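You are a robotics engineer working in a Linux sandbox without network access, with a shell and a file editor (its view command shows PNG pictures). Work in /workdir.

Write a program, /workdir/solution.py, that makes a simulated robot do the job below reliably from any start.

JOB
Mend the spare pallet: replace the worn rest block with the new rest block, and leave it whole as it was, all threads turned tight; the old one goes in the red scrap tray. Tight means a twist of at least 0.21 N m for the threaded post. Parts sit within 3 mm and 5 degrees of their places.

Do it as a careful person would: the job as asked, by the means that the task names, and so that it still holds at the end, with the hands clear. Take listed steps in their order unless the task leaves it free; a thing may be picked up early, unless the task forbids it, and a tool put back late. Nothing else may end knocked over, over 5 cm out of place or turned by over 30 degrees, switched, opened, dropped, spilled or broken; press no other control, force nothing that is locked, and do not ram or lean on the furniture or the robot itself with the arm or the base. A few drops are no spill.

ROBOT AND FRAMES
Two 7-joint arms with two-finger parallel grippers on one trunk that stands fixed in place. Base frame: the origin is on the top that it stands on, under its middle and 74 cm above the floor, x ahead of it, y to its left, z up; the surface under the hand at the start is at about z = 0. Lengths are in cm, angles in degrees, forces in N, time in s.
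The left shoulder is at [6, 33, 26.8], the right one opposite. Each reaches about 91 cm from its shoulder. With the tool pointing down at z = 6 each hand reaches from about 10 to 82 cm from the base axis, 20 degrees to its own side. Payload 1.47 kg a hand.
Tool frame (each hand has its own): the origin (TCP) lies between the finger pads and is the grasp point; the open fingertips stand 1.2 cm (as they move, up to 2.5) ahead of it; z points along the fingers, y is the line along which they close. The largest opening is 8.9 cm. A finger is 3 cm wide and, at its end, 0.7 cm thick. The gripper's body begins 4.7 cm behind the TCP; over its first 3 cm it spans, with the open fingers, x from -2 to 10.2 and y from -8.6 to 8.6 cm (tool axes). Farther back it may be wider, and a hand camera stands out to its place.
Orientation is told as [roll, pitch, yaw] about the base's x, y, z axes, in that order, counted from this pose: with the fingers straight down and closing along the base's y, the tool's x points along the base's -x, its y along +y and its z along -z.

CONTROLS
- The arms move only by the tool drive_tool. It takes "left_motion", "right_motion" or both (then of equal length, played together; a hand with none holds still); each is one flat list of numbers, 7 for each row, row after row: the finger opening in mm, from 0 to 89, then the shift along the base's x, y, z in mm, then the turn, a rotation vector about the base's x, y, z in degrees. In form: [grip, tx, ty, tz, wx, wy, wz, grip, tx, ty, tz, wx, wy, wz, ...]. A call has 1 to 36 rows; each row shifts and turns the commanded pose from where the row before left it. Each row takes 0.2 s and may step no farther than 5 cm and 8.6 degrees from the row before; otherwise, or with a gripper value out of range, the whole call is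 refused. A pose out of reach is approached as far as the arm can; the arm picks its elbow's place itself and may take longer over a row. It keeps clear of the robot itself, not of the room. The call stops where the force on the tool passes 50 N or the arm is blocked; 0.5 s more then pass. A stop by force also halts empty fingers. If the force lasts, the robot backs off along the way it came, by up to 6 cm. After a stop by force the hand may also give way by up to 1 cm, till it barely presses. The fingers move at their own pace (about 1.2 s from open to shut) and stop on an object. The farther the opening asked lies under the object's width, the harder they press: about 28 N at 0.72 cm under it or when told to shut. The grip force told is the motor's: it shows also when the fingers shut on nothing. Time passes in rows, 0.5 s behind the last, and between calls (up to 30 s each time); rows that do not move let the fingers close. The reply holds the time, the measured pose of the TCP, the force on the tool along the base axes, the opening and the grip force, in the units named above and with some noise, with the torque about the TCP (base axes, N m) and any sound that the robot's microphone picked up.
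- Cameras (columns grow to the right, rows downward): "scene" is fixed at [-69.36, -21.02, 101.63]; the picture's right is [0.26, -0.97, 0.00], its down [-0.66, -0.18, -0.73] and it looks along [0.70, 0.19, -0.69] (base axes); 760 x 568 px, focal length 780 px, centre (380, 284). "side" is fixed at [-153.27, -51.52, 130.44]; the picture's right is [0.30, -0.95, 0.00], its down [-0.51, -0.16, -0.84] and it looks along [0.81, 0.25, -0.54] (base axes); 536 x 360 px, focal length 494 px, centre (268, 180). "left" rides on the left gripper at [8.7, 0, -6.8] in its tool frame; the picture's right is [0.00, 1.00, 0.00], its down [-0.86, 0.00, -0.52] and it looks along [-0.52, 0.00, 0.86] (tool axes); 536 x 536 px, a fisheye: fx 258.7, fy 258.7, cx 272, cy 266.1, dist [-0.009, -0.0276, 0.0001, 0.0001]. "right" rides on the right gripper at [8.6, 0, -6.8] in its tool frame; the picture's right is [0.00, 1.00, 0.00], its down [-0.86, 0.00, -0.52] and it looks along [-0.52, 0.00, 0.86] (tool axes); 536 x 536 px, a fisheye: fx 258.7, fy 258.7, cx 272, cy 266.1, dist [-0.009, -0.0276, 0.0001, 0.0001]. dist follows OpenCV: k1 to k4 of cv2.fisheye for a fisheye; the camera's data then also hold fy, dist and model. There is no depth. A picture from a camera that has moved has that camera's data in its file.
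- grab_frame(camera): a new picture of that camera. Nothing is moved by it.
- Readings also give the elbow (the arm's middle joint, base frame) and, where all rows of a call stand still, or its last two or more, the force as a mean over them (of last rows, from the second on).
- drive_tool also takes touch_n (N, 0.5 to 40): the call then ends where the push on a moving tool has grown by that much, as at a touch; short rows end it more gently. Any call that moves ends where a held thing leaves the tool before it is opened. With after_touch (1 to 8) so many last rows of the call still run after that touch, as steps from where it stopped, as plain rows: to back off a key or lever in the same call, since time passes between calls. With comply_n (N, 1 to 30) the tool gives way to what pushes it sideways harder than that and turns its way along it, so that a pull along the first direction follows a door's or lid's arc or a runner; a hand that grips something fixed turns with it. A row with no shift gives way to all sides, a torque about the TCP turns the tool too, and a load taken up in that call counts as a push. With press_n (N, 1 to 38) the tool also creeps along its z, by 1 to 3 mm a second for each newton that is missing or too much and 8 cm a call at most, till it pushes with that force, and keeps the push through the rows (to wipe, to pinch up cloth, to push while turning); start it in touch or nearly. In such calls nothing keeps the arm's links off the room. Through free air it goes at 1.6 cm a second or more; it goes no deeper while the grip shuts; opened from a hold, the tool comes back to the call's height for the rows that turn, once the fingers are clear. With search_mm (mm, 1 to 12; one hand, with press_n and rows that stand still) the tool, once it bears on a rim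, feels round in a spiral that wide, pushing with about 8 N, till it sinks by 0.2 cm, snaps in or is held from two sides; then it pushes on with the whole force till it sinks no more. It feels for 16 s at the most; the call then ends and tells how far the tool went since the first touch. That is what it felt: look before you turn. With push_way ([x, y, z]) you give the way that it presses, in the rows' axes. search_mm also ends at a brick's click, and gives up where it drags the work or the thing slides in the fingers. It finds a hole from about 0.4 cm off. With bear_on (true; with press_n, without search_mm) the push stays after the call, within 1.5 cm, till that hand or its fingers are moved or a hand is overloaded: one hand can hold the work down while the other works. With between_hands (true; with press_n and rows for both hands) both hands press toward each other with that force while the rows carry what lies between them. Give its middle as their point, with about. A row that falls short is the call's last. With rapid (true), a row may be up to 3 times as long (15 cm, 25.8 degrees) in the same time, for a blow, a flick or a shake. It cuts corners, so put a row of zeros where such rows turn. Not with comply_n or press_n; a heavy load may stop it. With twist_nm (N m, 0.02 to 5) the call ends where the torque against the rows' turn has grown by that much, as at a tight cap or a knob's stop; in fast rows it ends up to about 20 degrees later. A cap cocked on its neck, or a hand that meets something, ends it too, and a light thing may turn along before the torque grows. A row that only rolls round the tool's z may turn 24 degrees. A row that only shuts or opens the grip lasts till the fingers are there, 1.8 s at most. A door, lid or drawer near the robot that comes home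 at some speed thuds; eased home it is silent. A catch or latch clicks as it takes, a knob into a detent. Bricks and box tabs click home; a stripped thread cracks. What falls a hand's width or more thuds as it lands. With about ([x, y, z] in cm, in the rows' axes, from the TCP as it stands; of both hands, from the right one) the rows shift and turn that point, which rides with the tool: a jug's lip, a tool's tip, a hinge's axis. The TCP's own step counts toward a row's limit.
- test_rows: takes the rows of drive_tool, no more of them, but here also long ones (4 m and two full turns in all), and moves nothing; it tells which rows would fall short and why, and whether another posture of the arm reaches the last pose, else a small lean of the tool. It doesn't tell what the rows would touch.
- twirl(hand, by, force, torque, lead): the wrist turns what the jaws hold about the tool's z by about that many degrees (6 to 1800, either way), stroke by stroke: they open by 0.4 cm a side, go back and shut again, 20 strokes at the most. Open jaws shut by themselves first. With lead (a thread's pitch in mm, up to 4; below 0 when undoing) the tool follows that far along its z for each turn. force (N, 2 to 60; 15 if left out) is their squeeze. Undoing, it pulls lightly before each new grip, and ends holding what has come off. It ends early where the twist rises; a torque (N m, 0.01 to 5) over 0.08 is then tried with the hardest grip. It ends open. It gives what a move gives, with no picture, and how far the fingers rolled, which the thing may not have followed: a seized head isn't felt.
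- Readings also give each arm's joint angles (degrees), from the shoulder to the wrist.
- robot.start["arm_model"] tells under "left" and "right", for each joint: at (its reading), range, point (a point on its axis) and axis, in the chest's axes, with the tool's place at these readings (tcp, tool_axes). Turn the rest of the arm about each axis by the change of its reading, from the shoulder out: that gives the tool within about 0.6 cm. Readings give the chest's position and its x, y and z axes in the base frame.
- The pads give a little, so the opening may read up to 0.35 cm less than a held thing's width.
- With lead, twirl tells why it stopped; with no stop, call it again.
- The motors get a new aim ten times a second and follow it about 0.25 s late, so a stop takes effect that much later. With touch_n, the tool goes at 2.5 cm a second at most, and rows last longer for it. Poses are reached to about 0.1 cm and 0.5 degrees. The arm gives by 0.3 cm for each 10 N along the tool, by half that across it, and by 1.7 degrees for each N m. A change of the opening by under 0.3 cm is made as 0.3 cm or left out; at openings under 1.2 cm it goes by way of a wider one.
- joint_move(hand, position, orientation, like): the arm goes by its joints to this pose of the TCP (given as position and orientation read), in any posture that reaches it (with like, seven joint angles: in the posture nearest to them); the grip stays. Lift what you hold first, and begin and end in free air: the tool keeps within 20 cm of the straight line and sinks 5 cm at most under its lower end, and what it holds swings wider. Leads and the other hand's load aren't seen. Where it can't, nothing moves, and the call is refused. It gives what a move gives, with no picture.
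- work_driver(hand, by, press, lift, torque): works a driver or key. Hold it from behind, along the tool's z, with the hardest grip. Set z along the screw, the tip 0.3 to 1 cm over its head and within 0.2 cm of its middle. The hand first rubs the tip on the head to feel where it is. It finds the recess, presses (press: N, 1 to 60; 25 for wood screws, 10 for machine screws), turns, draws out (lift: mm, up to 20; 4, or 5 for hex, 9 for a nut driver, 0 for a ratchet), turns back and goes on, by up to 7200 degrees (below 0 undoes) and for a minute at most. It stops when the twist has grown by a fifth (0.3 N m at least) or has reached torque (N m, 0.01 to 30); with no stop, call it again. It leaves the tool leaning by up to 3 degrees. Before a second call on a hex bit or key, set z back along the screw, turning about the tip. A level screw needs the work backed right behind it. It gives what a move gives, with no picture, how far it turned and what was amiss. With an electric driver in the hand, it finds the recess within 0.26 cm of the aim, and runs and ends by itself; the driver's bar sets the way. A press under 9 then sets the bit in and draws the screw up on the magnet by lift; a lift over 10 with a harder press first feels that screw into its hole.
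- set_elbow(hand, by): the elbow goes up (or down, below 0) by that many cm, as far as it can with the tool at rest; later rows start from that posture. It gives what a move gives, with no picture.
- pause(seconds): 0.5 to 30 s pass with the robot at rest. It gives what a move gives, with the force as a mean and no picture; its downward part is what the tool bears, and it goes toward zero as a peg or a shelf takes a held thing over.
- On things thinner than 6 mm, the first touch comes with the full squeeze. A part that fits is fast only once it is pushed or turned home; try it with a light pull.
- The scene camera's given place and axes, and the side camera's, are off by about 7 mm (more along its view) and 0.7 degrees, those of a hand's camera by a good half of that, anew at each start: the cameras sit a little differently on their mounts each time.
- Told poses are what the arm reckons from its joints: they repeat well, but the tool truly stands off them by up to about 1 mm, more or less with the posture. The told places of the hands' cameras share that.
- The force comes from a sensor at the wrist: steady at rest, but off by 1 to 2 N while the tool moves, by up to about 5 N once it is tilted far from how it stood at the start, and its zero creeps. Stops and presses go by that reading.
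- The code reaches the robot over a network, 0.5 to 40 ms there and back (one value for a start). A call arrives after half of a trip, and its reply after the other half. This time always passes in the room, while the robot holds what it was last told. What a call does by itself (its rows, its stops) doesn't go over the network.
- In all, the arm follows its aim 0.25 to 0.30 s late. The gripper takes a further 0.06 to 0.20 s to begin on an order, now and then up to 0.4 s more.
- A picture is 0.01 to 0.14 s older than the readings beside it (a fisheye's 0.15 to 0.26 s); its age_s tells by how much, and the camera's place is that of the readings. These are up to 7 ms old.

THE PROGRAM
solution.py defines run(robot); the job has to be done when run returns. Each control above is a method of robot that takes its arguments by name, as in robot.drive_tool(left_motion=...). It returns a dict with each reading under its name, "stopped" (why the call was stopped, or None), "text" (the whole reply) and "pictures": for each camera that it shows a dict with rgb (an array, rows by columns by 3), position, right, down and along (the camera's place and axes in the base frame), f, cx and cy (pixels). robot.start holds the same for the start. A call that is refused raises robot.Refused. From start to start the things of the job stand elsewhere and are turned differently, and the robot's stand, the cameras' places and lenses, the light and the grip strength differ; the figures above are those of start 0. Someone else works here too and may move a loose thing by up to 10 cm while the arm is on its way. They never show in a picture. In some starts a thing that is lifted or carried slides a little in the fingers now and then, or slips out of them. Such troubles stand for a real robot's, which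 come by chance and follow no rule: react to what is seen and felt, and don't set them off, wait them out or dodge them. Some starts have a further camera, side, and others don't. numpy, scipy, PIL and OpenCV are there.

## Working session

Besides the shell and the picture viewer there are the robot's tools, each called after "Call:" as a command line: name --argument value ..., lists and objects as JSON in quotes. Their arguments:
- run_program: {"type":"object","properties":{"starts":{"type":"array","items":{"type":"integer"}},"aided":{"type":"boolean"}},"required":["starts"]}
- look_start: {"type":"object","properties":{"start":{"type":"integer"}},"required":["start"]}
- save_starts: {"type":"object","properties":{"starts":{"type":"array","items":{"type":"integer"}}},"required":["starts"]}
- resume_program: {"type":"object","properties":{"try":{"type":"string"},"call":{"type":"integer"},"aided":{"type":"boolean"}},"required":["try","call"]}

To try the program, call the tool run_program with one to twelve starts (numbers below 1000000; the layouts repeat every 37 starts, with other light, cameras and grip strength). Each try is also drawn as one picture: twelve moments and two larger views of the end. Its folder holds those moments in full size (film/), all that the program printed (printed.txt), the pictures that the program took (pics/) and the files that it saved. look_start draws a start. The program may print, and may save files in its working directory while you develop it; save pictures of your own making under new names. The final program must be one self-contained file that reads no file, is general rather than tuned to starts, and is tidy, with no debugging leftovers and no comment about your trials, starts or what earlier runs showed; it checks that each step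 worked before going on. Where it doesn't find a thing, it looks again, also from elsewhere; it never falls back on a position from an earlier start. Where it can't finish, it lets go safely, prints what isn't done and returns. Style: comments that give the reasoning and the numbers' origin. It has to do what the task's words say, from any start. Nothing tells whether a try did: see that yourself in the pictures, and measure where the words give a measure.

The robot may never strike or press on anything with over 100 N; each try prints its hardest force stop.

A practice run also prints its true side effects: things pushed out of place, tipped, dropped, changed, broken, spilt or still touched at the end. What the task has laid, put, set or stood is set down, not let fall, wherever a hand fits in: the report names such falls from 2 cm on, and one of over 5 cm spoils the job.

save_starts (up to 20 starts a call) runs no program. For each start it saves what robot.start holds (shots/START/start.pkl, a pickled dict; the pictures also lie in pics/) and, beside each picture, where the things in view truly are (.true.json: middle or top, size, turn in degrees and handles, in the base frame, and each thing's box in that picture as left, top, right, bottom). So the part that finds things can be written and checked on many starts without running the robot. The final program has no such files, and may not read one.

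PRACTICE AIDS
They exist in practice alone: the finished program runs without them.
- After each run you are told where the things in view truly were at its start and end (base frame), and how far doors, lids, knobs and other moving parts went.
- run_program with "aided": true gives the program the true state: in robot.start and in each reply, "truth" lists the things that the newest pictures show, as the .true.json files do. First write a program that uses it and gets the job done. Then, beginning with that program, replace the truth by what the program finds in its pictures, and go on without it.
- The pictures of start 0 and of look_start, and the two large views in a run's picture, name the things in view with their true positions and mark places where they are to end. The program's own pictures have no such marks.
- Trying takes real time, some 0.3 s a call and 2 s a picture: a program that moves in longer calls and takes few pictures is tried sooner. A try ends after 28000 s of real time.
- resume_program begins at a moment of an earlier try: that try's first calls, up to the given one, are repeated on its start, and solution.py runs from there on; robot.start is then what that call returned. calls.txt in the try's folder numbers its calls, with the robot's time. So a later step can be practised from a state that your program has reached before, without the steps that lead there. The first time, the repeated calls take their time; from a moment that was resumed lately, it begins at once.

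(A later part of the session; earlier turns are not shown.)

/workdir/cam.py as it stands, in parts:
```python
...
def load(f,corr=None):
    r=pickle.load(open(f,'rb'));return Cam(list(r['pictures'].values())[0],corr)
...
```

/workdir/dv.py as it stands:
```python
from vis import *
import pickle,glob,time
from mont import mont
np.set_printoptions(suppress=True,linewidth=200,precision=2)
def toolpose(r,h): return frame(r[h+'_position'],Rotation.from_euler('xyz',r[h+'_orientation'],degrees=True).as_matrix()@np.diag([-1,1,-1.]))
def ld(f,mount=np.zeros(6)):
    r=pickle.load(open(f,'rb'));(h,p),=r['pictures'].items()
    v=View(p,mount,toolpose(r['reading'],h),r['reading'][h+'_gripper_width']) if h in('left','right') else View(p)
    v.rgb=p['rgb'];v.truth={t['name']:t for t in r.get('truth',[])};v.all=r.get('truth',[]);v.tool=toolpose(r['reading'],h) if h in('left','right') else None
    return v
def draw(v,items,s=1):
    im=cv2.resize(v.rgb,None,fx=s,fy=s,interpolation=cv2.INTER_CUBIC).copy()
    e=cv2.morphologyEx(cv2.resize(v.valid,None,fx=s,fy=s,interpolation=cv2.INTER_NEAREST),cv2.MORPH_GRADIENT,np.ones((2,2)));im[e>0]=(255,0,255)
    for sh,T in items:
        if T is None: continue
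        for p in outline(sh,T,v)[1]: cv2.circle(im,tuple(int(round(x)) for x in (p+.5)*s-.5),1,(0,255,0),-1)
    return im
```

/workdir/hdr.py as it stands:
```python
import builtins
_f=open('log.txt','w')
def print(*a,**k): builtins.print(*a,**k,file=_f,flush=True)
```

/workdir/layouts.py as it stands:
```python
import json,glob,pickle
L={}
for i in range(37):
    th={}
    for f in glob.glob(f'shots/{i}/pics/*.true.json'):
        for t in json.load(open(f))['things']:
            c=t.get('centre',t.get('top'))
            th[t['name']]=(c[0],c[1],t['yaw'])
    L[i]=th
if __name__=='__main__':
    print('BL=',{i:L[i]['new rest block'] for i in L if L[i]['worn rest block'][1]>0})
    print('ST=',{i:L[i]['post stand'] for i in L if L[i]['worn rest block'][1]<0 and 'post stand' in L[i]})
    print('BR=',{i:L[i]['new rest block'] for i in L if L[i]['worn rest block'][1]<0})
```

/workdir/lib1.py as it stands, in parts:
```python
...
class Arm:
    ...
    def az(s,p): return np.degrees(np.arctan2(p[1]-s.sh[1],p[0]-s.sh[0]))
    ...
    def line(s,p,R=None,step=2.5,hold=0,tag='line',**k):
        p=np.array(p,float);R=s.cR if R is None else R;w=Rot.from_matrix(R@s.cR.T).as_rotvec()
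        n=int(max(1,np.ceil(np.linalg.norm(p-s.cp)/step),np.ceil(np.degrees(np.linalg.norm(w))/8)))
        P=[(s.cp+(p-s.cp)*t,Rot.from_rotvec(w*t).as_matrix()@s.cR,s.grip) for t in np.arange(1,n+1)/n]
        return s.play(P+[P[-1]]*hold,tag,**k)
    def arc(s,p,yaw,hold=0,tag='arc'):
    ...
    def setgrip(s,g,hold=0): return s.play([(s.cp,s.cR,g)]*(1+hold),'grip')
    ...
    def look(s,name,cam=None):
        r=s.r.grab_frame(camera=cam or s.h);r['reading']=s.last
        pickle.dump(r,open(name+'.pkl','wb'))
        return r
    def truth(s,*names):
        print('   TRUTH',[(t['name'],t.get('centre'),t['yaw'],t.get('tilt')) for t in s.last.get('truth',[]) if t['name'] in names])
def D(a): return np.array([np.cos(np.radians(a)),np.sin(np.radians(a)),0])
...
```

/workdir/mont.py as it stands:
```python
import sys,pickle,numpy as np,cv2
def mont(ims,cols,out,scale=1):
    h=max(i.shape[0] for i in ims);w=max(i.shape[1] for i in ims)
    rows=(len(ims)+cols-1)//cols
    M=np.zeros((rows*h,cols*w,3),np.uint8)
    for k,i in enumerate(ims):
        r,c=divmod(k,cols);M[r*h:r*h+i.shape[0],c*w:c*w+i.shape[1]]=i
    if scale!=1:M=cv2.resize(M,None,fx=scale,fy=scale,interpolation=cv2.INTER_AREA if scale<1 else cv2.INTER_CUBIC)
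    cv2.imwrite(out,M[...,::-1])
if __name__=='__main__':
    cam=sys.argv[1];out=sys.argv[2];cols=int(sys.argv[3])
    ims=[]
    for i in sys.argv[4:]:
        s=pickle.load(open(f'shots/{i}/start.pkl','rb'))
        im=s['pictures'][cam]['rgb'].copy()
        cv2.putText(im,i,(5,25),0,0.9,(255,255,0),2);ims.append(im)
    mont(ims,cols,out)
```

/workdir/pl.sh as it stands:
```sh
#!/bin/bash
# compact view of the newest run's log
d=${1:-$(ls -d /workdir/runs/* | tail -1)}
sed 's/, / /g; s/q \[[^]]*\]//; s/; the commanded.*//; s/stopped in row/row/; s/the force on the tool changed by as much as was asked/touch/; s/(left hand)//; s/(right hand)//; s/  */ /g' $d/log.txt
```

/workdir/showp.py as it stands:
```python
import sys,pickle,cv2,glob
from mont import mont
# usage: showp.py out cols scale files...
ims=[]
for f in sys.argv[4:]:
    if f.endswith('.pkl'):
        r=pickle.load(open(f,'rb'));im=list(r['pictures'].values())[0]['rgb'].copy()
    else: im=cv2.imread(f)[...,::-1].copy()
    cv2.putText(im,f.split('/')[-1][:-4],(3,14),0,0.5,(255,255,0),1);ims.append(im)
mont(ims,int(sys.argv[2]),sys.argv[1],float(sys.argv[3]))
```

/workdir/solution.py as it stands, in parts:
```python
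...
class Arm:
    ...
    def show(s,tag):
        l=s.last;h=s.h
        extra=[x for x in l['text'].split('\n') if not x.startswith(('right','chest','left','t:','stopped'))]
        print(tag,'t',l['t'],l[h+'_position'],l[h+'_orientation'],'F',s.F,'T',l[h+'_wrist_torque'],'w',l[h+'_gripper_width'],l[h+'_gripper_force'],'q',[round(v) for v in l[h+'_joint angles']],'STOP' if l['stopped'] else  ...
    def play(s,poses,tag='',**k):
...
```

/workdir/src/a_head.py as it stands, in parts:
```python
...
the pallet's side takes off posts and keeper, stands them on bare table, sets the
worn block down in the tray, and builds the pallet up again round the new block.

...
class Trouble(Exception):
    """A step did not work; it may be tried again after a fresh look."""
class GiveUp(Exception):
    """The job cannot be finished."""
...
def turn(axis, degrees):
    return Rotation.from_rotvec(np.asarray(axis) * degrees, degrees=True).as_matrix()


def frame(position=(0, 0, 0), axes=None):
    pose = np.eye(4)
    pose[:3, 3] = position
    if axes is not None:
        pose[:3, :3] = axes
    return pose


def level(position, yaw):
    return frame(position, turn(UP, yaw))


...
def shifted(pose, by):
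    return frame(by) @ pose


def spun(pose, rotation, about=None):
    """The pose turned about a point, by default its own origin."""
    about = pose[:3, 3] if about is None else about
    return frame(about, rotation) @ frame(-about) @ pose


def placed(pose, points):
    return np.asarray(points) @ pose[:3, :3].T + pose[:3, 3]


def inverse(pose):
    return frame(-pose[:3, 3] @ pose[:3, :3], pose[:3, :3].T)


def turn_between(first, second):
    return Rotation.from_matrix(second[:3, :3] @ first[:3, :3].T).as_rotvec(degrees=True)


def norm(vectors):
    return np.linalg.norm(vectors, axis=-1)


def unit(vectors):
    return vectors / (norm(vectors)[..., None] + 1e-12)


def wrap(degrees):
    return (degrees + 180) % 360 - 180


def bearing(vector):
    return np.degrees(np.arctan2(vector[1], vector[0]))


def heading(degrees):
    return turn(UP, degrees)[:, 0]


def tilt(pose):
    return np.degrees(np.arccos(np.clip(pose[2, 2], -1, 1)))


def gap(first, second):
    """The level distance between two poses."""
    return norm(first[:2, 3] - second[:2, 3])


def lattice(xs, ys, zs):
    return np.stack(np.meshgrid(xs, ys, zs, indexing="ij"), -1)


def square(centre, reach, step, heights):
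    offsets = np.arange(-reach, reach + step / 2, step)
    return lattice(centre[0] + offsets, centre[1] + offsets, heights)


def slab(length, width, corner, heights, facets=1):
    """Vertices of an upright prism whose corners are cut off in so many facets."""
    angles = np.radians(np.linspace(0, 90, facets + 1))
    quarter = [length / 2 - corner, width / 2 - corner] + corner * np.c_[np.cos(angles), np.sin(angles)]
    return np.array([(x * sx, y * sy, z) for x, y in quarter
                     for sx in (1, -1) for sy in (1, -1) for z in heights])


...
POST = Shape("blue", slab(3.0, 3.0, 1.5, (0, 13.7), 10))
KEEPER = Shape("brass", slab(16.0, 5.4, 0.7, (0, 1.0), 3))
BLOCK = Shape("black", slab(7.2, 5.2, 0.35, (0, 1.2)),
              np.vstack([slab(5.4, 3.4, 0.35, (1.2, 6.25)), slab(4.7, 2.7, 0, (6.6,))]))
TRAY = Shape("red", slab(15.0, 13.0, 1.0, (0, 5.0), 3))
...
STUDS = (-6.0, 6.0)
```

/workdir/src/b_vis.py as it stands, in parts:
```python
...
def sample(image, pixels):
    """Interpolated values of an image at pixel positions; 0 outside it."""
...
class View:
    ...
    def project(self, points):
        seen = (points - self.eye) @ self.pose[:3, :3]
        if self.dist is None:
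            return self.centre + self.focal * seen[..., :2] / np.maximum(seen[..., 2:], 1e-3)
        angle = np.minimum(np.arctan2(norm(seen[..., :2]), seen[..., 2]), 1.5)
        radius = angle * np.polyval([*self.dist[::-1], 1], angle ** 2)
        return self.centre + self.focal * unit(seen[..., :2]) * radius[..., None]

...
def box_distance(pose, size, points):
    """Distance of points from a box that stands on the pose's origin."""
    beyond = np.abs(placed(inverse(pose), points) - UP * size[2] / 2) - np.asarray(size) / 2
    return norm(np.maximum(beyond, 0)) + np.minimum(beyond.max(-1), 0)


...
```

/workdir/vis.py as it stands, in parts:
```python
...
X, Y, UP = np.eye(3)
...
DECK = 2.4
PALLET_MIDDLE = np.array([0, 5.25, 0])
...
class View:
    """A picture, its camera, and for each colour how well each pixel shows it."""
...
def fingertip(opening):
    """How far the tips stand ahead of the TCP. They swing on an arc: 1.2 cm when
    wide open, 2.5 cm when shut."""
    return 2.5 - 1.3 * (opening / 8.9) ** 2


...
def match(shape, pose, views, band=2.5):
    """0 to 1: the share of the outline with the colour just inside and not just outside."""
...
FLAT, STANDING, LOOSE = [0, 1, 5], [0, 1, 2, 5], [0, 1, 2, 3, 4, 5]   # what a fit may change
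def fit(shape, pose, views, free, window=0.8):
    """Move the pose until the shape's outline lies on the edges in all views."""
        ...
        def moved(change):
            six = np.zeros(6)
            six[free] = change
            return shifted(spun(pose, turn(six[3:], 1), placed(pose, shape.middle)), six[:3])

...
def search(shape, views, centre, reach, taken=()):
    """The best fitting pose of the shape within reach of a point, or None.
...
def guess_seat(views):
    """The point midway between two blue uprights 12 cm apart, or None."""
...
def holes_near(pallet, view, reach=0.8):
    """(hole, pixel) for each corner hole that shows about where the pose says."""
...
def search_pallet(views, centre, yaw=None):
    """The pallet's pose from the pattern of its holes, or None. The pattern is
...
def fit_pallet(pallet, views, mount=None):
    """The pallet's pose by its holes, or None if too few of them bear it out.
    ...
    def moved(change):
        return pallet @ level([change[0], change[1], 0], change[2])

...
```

View /workdir/v/a.png

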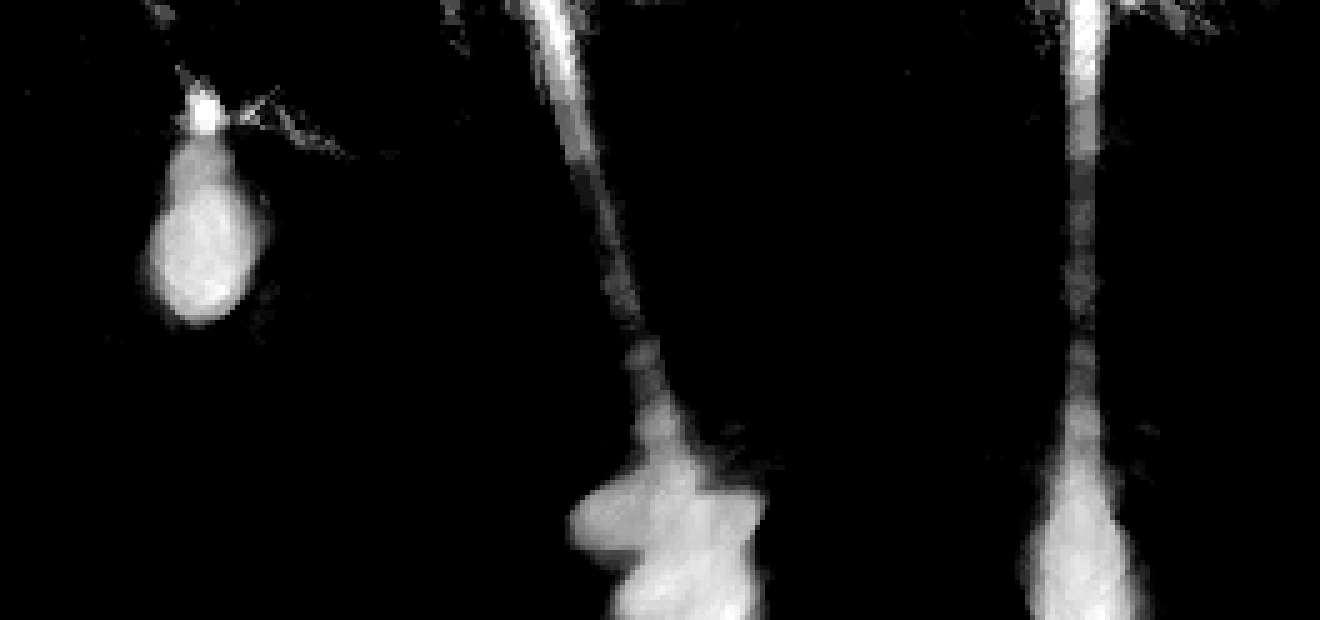

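View /workdir/v/b.png

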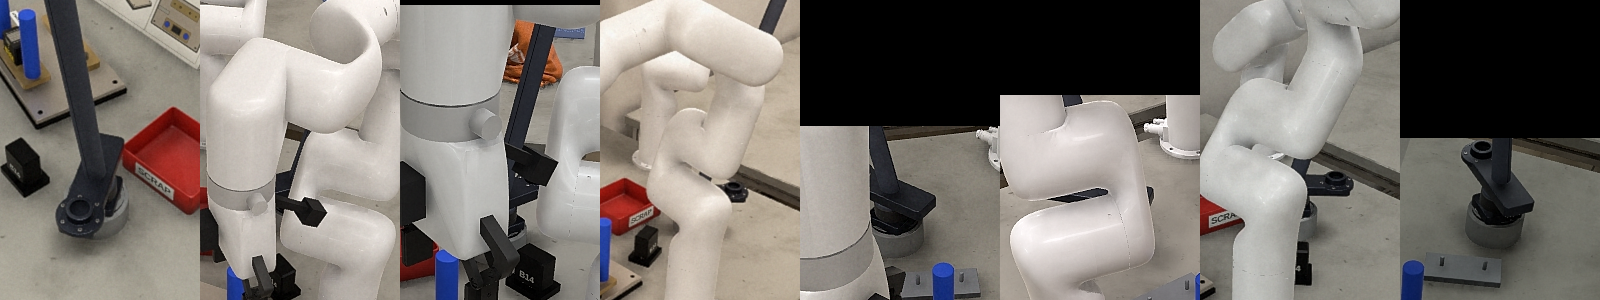

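```bash
cd /workdir; cat > t6.py <<'E'
from dv import *
from layouts import L
for i in range(37):
    l=L[i]
    if 'leaflet' not in l: continue
    T=level([*l['leaflet'][:2],0],l['leaflet'][2]);C=l.get('worn rest block',l.get('keeper plate'))
    print(i,[round(float(box_distance(T,(42,19.3,26.5),np.array([*l[n][:2],5.])))) for n in ('red scrap tray','new rest block','keeper plate','post stand') if n in l],end=' ')
M=pickle.load(open('M.pkl','rb'));ims=[]
for d,(m,P) in list(M.items())[:12]:
    vs=[ld(f'{d}/c{k}.pkl',m) for k in range(5)]
    g=square(P[:3,3],32,0.5,[0])[:,:,0];ok=[];col=[]
    for v in vs:
        px=v.project(g);t=sample(v.tone,px);val=sample(v.valid,px)>0.99
        t=cv2.GaussianBlur(t,(0,0),0.7)
        col.append(np.where(val[...,None],t,np.nan))
    col=np.array(col);med=np.nan_to_num(np.nanmedian(col,0))
    ring=(box_distance(P@frame(PALLET_MIDDLE-UP*DECK),(30,18.5,3),g)>1)&(box_distance(P@frame(PALLET_MIDDLE-UP*DECK),(30,18.5,3),g)<8)
    for c in col:
        ref=np.nanmedian(c[ring],0);c=c/ref;mean=c.mean(-1)
        ok.append((np.ptp(c,axis=-1)/mean<0.05)&(abs(np.log(mean))<0.22))
    ok=np.array(ok);n=(~np.isnan(col[...,0])).sum(0)
    bare=ok.sum(0)>=2
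    bare=ndimage.binary_closing(bare,iterations=1)
    im=np.clip(med*150,0,255).astype('uint8');im2=im.copy();im2[bare]=(0,160,0)
    ims.append(cv2.resize(np.vstack([im,im2]),None,fx=2,fy=2,interpolation=cv2.INTER_NEAREST))
mont(ims,6,'v/a.png')
E
python3 t6.py 2>/dev/null
```

```text
3 [22, 30, 32, 31] 5 [24, 42, 31, 29] 6 [20, 34, 22, 13] 7 [19, 38, 24, 23] 8 [15, 33, 19, 20] 10 [19, 40, 25] 12 [15, 24, 18, 28] 13 [26, 39, 30] 14 [29, 38, 26, 20] 15 [14, 23, 26] 16 [23, 28, 19, 13] 19 [29, 41, 32, 19] 20 [21, 42, 24] 23 [23, 44, 31, 28] 24 [20, 44, 31, 30] 27 [23, 32, 20, 21] 28 [27, 40, 26] 29 [14, 34, 25, 14] 30 [27, 40, 28] 32 [20, 42, 23, 17] 34 [14, 24, 17, 24] 35 [22, 38, 26, 21] 
```

View /workdir/v/a.png

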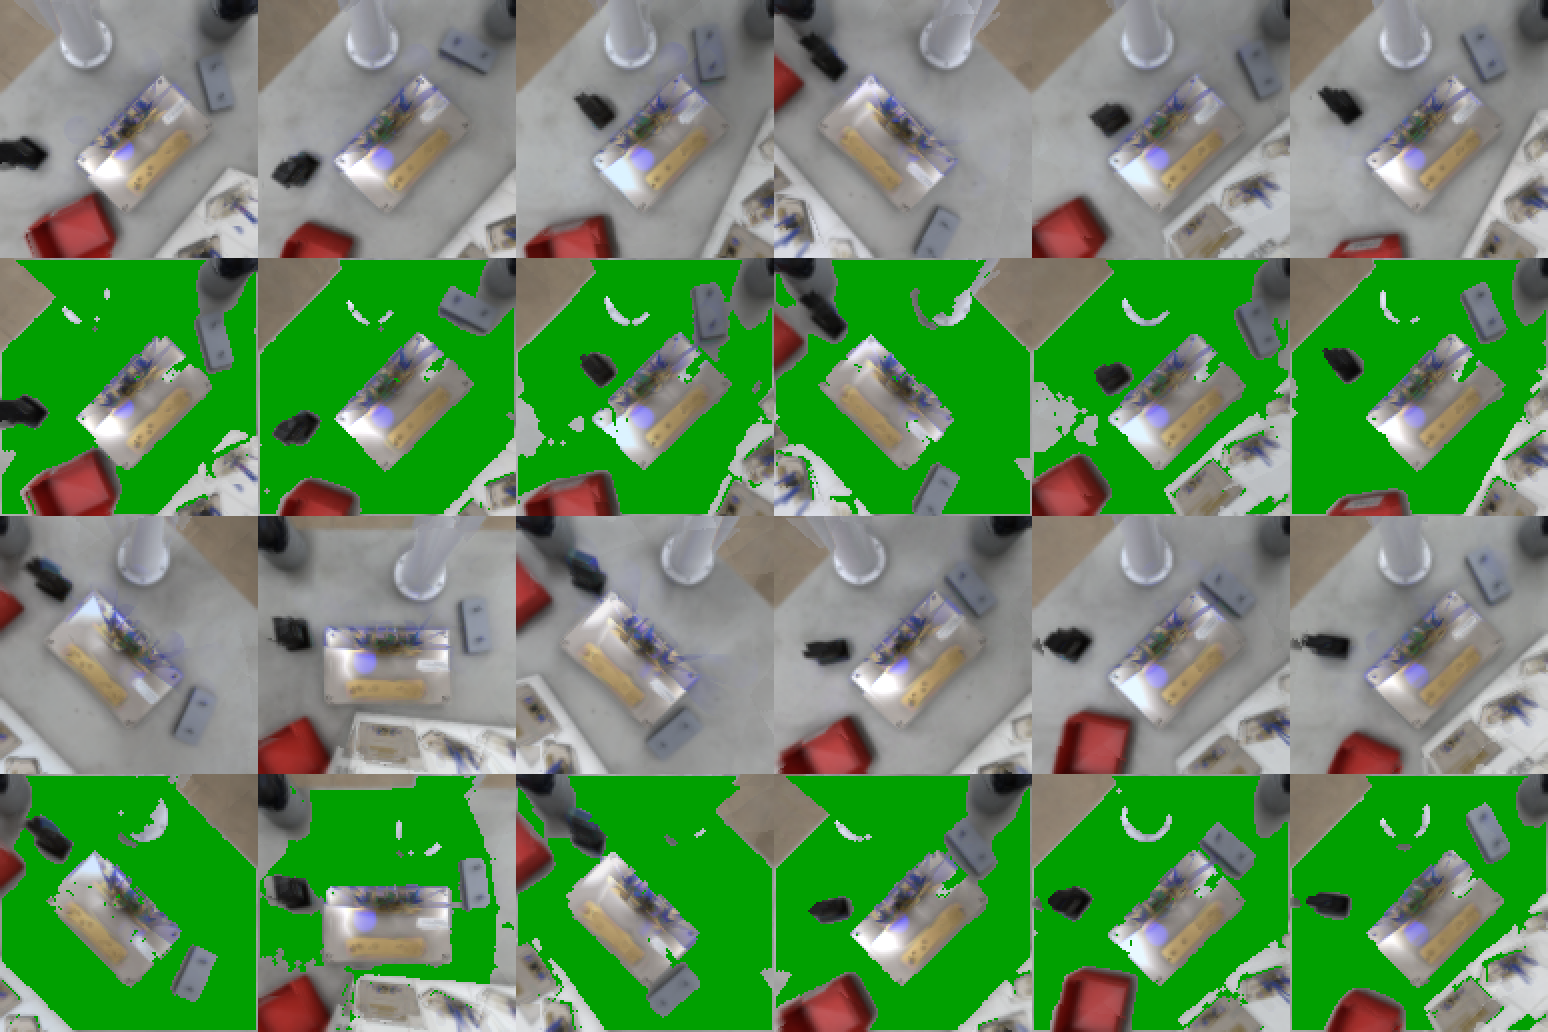

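```bash
cd /workdir; cat > pA.py <<'E'
def run(robot):
    a=Arm(robot,'left');a.grip=45
    for rows in ([45,0,0,50,0,0,0],[45,-200,100,-50,0,0,0,45,0,0,-100,0,0,0],[45,-270,-220,0,0,0,0]):
        r=robot.test_rows(left_motion=rows);print({k:v for k,v in r.items() if k not in('truth',)})
    peg=np.array([36.43,47.91,0]);a.line([*a.cp[:2],26]);a.arc(peg+Z*26,-153);a.line(peg+Z*12.9,hold=1);a.setgrip(20,2);a.line(peg+Z*15.6,step=0.5)
    p=np.array([27,52,0.]);a.line(p+Z*15.6,step=1.5,hold=2);a.look('h');a.line(p+Z*11,step=0.3,touch_n=4);a.setgrip(50);a.truth('threaded post');a.line(p+Z*20,hold=2);a.look('up');a.truth('threaded post')
    a.line(p+Z*11.7,hold=2);a.look('g');a.setgrip(20,2);a.line(p+Z*16);a.truth('threaded post')
    # drop from 4 cm
    a.setgrip(50,3);a.truth('threaded post');a.line(p+Z*24,hold=2);a.truth('threaded post')
    t=[t for t in a.last['truth'] if t['name']=='threaded post' and t['centre'][1]>45][0]
    if t['tilt']<5:
        q=np.array([*t['centre'][:2],0]);a.setgrip(0);d=D(20);a.line(q-d*4+Z*24);a.line(q-d*4+Z*14);a.line(q+d*3+Z*14,step=0.6);a.line(q+Z*24,hold=5);a.truth('threaded post')
    t=[t for t in a.last['truth'] if t['name']=='threaded post' and t['centre'][1]>45][0];q=np.array([*t['centre'][:2],0]);a.grip=89
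    for k,rel in enumerate((0,110,-110)):
        a.arc(q+Z*20,a.az(q)+180+rel,hold=2);a.look('l%d'%k)
    for k,s in enumerate((1,-1)):
        d=D(20)*s;a.arc(q+d*7+Z*12,20+(180 if s>0 else 0),hold=2);a.look('e%d'%k);a.line([*a.cp[:2],22])
E
cat hdr.py lib1.py pA.py > solution.py
```

```text
(no output)
```

Call:
resume_program --try "010_start2" --call 205 --aided true

```text
start 2: the program ran to its end; ended at 381 s after 37 calls; force stops 0; side effects: none; picture: runs/016_start2/film.png
truly, at the start (base frame, cm): new rest block middle [1.7, 11.8, 3.3], turned 100.0 degrees; keeper plate middle [27.0, 22.5, 4.1], turned -135.0 degrees; threaded post middle [31.3, 26.7, 11.5], turned -135.0 degrees; threaded post middle [22.8, 18.2, 11.5], turned -135.0 degrees; worn rest block middle [27.0, 22.5, 5.7], turned -135.0 degrees; red scrap tray top [16.0, -8.1, 0.4], turned -106.0 degrees; post stand middle [37.3, 44.5, 1.5], turned -166.0 degrees; spare pallet middle [30.7, 18.8, 3.0], turned -135.0 degrees
truly, at the end (base frame, cm): new rest block middle [1.7, 11.8, 3.3], turned 100.0 degrees; keeper plate middle [45.8, 25.9, 2.6], turned -135.0 degrees; threaded post middle [34.0, 54.4, 1.5], turned 108.0 degrees; threaded post middle [38.0, 41.0, 8.1], turned -32.0 degrees; worn rest block middle [15.8, -8.3, 3.7], turned 74.0 degrees; red scrap tray top [16.0, -8.1, 0.4], turned -106.0 degrees; post stand middle [37.3, 44.5, 1.5], turned -167.0 degrees; spare pallet middle [30.7, 18.8, 3.0], turned -135.0 degrees
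```

```bash
cd /workdir; ./pl.sh | cut -c1-600 | grep -v '^\(line\|arc\|grip\)'; d=$(ls -d runs/* | tail -1); python3 showp.py v/a.png 4 0.75 $d/{h,up,g,l0,l1,l2,e0,e1}.pkl
```

```text
{'stopped': None 'text': 'every row is in reach' 'every row is in reach': '' 'pictures': {}}
{'stopped': None 'text': 'left hand would fall short: row 1 2 (row 1: joint 2 4 at its end (1 is at the shoulder); short by 11.6 cm and 0.0 degrees; no clear posture reaches the last pose from here)' 'left hand would fall short': 'row 1 2 (row 1: joint 2 4 at its end (1 is at the shoulder); short by 11.6 cm and 0.0 degrees; no clear posture reaches the last pose from here)' 'pictures': {}}
{'stopped': None 'text': "left hand would fall short: row 1 (row 1: the arm would meet the robot's body; short by 7.3 cm and 0.0 degrees; no clear posture reaches the last pose from here; it does with the tool turned by [21.0 21.0 0.0] degrees about the base axes)" 'left hand would fall short': "row 1 (row 1: the arm would meet the robot's body; short by 7.3 cm and 0.0 degrees; no clear posture reaches the last pose from here; it does with the tool turned by [21.0 21.0 0.0] degrees about the base axes)" 'pictures': {}}
 TRUTH [('threaded post' [27.1 52.1 6.9] 108.0 0) ('threaded post' [38.0 41.0 8.1] -32.0 0)]
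 TRUTH [('threaded post' [27.1 52.1 6.9] 108.0 0) ('threaded post' [38.0 41.0 8.1] -32.0 0)]
 TRUTH [('threaded post' [27.1 52.1 11.1] 108.0 0) ('threaded post' [38.0 41.0 8.1] -32.0 0)]
 TRUTH [('threaded post' [27.1 52.1 6.9] 108.0 0) ('threaded post' [38.0 41.0 8.1] -32.0 0)]
 TRUTH [('threaded post' [27.1 52.1 6.9] 108.0 0) ('threaded post' [38.0 41.0 8.1] -32.0 0)]
 TRUTH [('threaded post' [34.0 54.4 1.5] 108.0 90) ('threaded post' [38.0 41.0 8.1] -32.0 0)]
```

View /workdir/v/a.png

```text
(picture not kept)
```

```bash
cd /workdir && cat > src/c_room.py <<'E'


# ---------------------------------------------------------------- keeping clear

def box_points(xs, ys, zs, spacing=1.5):
    return lattice(*[np.linspace(*span, int(abs(span[1] - span[0]) / spacing) + 2)
                     for span in (xs, ys, zs)]).reshape(-1, 3)


def hand_points(opening):
    """Points all over the hand, in the tool's frame."""
    inner = opening / 2
    finger = np.vstack([box_points((-1.5, 1.5), (inner, inner + 0.8), (fingertip(opening), -1.5)),
                        box_points((-1.8, 1.8), (inner, inner + 3.0), (-2.0, -4.7))])
    body = box_points((-2.0, 4.0), (-6.5, 6.5), (-4.7, -7.7))
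    wrist = box_points((-4.5, 4.5), (-5.5, 5.5), (-8.0, -24.0), 3)
    camera = box_points((4.0, 10.4), (-1.8, 1.8), (-5.0, -10.0))
    return np.vstack([finger, finger * [1, -1, 1], body, wrist, camera])


def shape_points(shape):
    return np.vstack([box_points(*np.c_[piece.min(0), piece.max(0)]) for piece in shape.pieces])


class Room:
    """How high things reach over each spot of the table."""

    STEP = 0.5
    GRID = lattice(np.arange(-25, 85, STEP), np.arange(-80, 80, STEP), [0])[:, :, 0]
    MARGINS = (0, 1, 2, 3.5)

    def __init__(self, boxes, other=0):
        self.heights = np.zeros(self.GRID.shape[:2]) + other
        for pose, size in boxes:
            corners = placed(pose, slab(size[0], size[1], 0, (0, size[2])))
            cover = np.zeros(self.heights.shape, np.uint8)
            cv2.fillConvexPoly(cover, cv2.convexHull(self.cells(corners)[:, ::-1].astype(np.int32)), 1)
            self.heights = np.maximum(self.heights, cover * corners[:, 2].max())
        self.padded = {}
        for margin in self.MARGINS:
            cells = 2 * int(margin / self.STEP) + 1
            disc = cv2.getStructuringElement(cv2.MORPH_ELLIPSE, (cells, cells))
            self.padded[margin] = cv2.dilate(self.heights, disc)

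    @classmethod
    def cells(cls, points):
        cells = np.rint((points - cls.GRID[0, 0])[..., :2] / cls.STEP).astype(int)
        return np.clip(cells, 0, np.array(cls.GRID.shape[:2]) - 1)

    @classmethod
    def at(cls, chart, points):
        return chart[tuple(np.moveaxis(cls.cells(points), -1, 0))]

    def rise(self, points, margin):
        """How far the points must go up to clear all within the margin beside them."""
        return (self.at(self.padded[margin], points) - points[..., 2]).max(-1)

    def tightness(self, points):
        """0 with room all round, more the nearer something is, 100 for a touch."""
        costs = zip(self.MARGINS, (100, 8, 3, 1))
        return next((cost for margin, cost in costs if self.rise(points, margin) > 0), 0)


# The robot's own fixed parts: the mast's foot, its pole, which leans backward,
# and the two arms' columns.
ROBOT_BOXES = [(frame([-1, 0, 0]), (20, 10, 13.5)), (frame([-6, 0, 0]), (18, 6, 60))] + [
    (level([6, y, 0], yaw), (12.5, 5.2, 30)) for y in (33, -33) for yaw in (0, 45, 90, 135)]


def bare_table(views, pallet):
    """Where on the room's grid at least two views show the table's own colour."""
    beside = box_distance(pallet @ frame(PALLET_MIDDLE - UP * DECK), (30, 18.5, 1), Room.GRID)
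    votes = 0
    for view in views:
        pixels = view.project(Room.GRID)
        valid = sample(view.valid, pixels) > 0.99
        tone = cv2.GaussianBlur(sample(view.tone, pixels), (0, 0), 0.7) + 1e-3
        tone /= np.median(tone[valid & (beside > 1) & (beside < 8)], 0)
        # The faintest thing on the table, the grey stand, differs by 10 % in hue;
        # the table's own shading stays within a quarter of its brightness.
        votes = votes + valid * (np.ptp(tone, axis=2) < 0.055 * tone.mean(2)) * (np.abs(tone.mean(2) - 1) < 0.25)
    return ~ndimage.binary_opening(votes < 2, iterations=2)
E
cat > src/d_arm.py <<'E'


# ---------------------------------------------------------------- moving

DOWN = np.diag([-1.0, 1.0, -1.0])     # the tool's axes at orientation [0, 0, 0]
MAX_TWIST = 135   # either side of the hand's natural yaw; beyond it the elbow swings wide


class Arm:
    """One arm, driven by absolute poses of its tool."""

    def __init__(self, robot, side):
        self.robot, self.side, self.reply = robot, side, robot.start
        self.shoulder = np.array([6.0, 33.0 if side == "left" else -33.0, 0])
        self.aim, self.opening = self.pose, self.read("gripper_width")
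        self.load = None      # the width of what it holds

    def read(self, name):
        return np.array(self.reply[f"{self.side}_{name}"], float)

    @property
    def pose(self):
        axes = Rotation.from_euler("xyz", self.read("orientation"), degrees=True).as_matrix()
        return frame(self.read("position"), axes @ DOWN)

    def holds(self):
        # A firm grip reads 22 to 29 N, fingers with nothing between them none.
        return (self.load is not None and self.read("gripper_force") > 10
                and abs(self.read("gripper_width") - self.load) < 0.4)

    def rows(self, poses):
        rows = []
        for before, pose in zip([self.aim] + poses, poses):
            rows += [np.clip(self.opening * 10, 0, 89), *(pose - before)[:3, 3] * 10, *turn_between(before, pose)]
        return [float(value) for value in rows]

    def play(self, poses, **guards):
        """Go through the poses. Tells whether one of the guards stopped the arm."""
        stopped = None
        while poses and not stopped:
            now, poses = poses[:36], poses[36:]
            self.reply = self.robot.drive_tool(**{self.side + "_motion": self.rows(now)}, **guards)
            stopped = self.reply["stopped"]
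            self.aim = self.pose if stopped or "press_n" in guards else now[-1]
            if self.load is not None and not self.holds():
                raise Trouble("it slipped out of the fingers")
        if stopped and not guards:
            raise Trouble("the arm was stopped: " + stopped)
        return bool(stopped)

    def line(self, goal, step=2.5, rest=0, **guards):
        start = self.aim
        shift, rotation = (goal - start)[:3, 3], turn_between(start, goal)
        count = int(max(norm(shift) / step, norm(rotation) / 8)) + 1
        poses = [shifted(spun(start, turn(rotation, share)), shift * share)
                 for share in np.arange(1, count + 1) / count]
        return self.play(poses + [goal] * rest, **guards)

    def rest(self, rows=3, **guards):
        return self.play([self.aim] * rows, **guards)

    def lift(self):
        """The upward force on the tool, as a mean over the last rows at rest."""
        return self.read("mean force")[2]

    def open(self, opening):
        self.opening, self.load = min(opening, 8.9), None
        self.rest(1)

    def grip(self, width):
        """Squeeze fully (that takes 0.72 cm under the width), but no farther, so
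        that fingers that lose their load do not sweep it aside."""
        self.opening = width - 1.0
        self.rest(3)
        self.load = width
        if not self.holds():
            self.load = None
            raise Trouble("the fingers did not close on it")

    def roll(self, degrees, rise=0.0):
        """Poses that turn the tool about the upright through its TCP."""
        count = int(abs(degrees) / 23.5) + 1      # such rows may turn 24 degrees
        return [shifted(spun(self.aim, turn(UP, degrees * share)), UP * rise * share)
                for share in np.arange(1, count + 1) / count]

    def settle(self, goal, point):
        """Bring the tool to the goal more exactly than the 0.1 cm and 0.5 degrees
        of a plain move, judged at a point in its frame. Friction in the joints
        leaves the same error after the same approach, so each try comes from above."""
        aim = goal
        self.line(shifted(aim, UP * 0.8))
        for attempt in range(3):
            self.play([shifted(aim, UP * 0.8)] * (2 * bool(attempt)) + [shifted(aim, UP * 0.4), aim, aim])
            miss = placed(goal, point) - placed(self.pose, point)
            if norm(miss[:2]) < 0.04 and norm(turn_between(self.pose, goal)) < 0.45:
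                break
            aim = goal @ inverse(self.pose) @ aim

    def polar(self, pose):
        """Bearing and distance from the shoulder, height, twist and lean of a pose.
        At twist 0 the camera is on the far side, and joint 7 mid-range."""
        out = pose[:3, 3] - self.shoulder
        back = -pose[:3, 2]
        lean = unit(np.cross(UP, back)) * np.degrees(np.arccos(np.clip(back[2], -1, 1)))
        twist = wrap(bearing(turn(lean, -1) @ pose[:3, 0]) - bearing(out))
        return np.array([bearing(out), norm(out[:2]), out[2], twist, *(turn(UP, -bearing(out)) @ lean)[:2]])

    def unpolar(self, way, distance, height, twist, *lean):
        axes = turn(UP, way) @ turn([*lean, 0], 1) @ turn(UP, twist + 180) @ DOWN
        return frame(self.shoulder + heading(way) * distance + UP * height, axes)

    def upright(self, point, twist=0):
        """The tool straight down at a point."""
        out = point - self.shoulder
        return self.unpolar(bearing(out), norm(out[:2]), out[2], twist, 0, 0)

    def swing(self, start, goal, count):
        """Poses round the shoulder, which keeps the elbow up and the wrist unwound."""
        return [self.unpolar(*values) for values in np.linspace(self.polar(start), self.polar(goal), count + 1)]

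    def follow(self, poses, step):
        """Go along closely spaced poses in rows of the given length, and come to rest."""
        poses = [self.aim] + poses
        time = np.cumsum([0] + [max(norm((b - a)[:3, 3]) / step, norm(turn_between(a, b)) / 8.2) + 1e-6
                                for a, b in zip(poses, poses[1:])])
        rows = []
        for moment in np.linspace(0, time[-1], int(time[-1]) + 2)[1:]:
            index = np.searchsorted(time, moment - 1e-9) - 1
            before, after = poses[index:index + 2]
            share = (moment - time[index]) / (time[index + 1] - time[index])
            rows.append(shifted(spun(before, turn(turn_between(before, after), share)),
                                (after - before)[:3, 3] * share))
        self.play(rows + [poses[-1]] * 2)
        if norm((self.pose - poses[-1])[:3, 3]) > 1 or norm(turn_between(self.pose, poses[-1])) > 3:
            self.aim = self.pose
            raise Trouble("the arm fell short")

    def reaches(self, stops):
        """Whether the arm can go to these poses in turn, rising between them."""
        poses, before = [], self.aim
        for stop in stops:
            high = [shifted(pose, UP * max(20 - pose[2, 3], 0)) for pose in (before, stop)]
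            poses += self.swing(*high, 6) + [stop]
            before = stop
        return "short" not in self.robot.test_rows(**{self.side + "_motion": self.rows(poses)})["text"]
E
cat > src/e_job.py <<'E'


# ---------------------------------------------------------------- the job

PITCH = 0.125           # of the posts' thread, per turn; it is 4.5 turns long
STROKE = 260            # degrees of one stroke of the wrist
TIGHT = 0.21            # N m, as asked
# Heights over the deck of each part's underside: where it belongs, and where it
# would stand on the tops of dowels, block or studs instead of going over them.
HOME = {BLOCK: 0.0, KEEPER: 1.2, POST: 2.2}
RIM = {BLOCK: 1.0, KEEPER: 6.6, POST: 3.6}
THREAD = 0.56           # a post not yet screwed in stands that much higher


class Part:
    def __init__(self, name, shape, pose, along=0.0):
        self.name, self.shape, self.pose = name, shape, pose
        self.home = frame([along, 0, HOME.get(shape, 0)])     # in the pallet's frame
        self.lost = False     # whether it must be searched for
        self.in_hand = None   # its pose in the tool's frame while it is held

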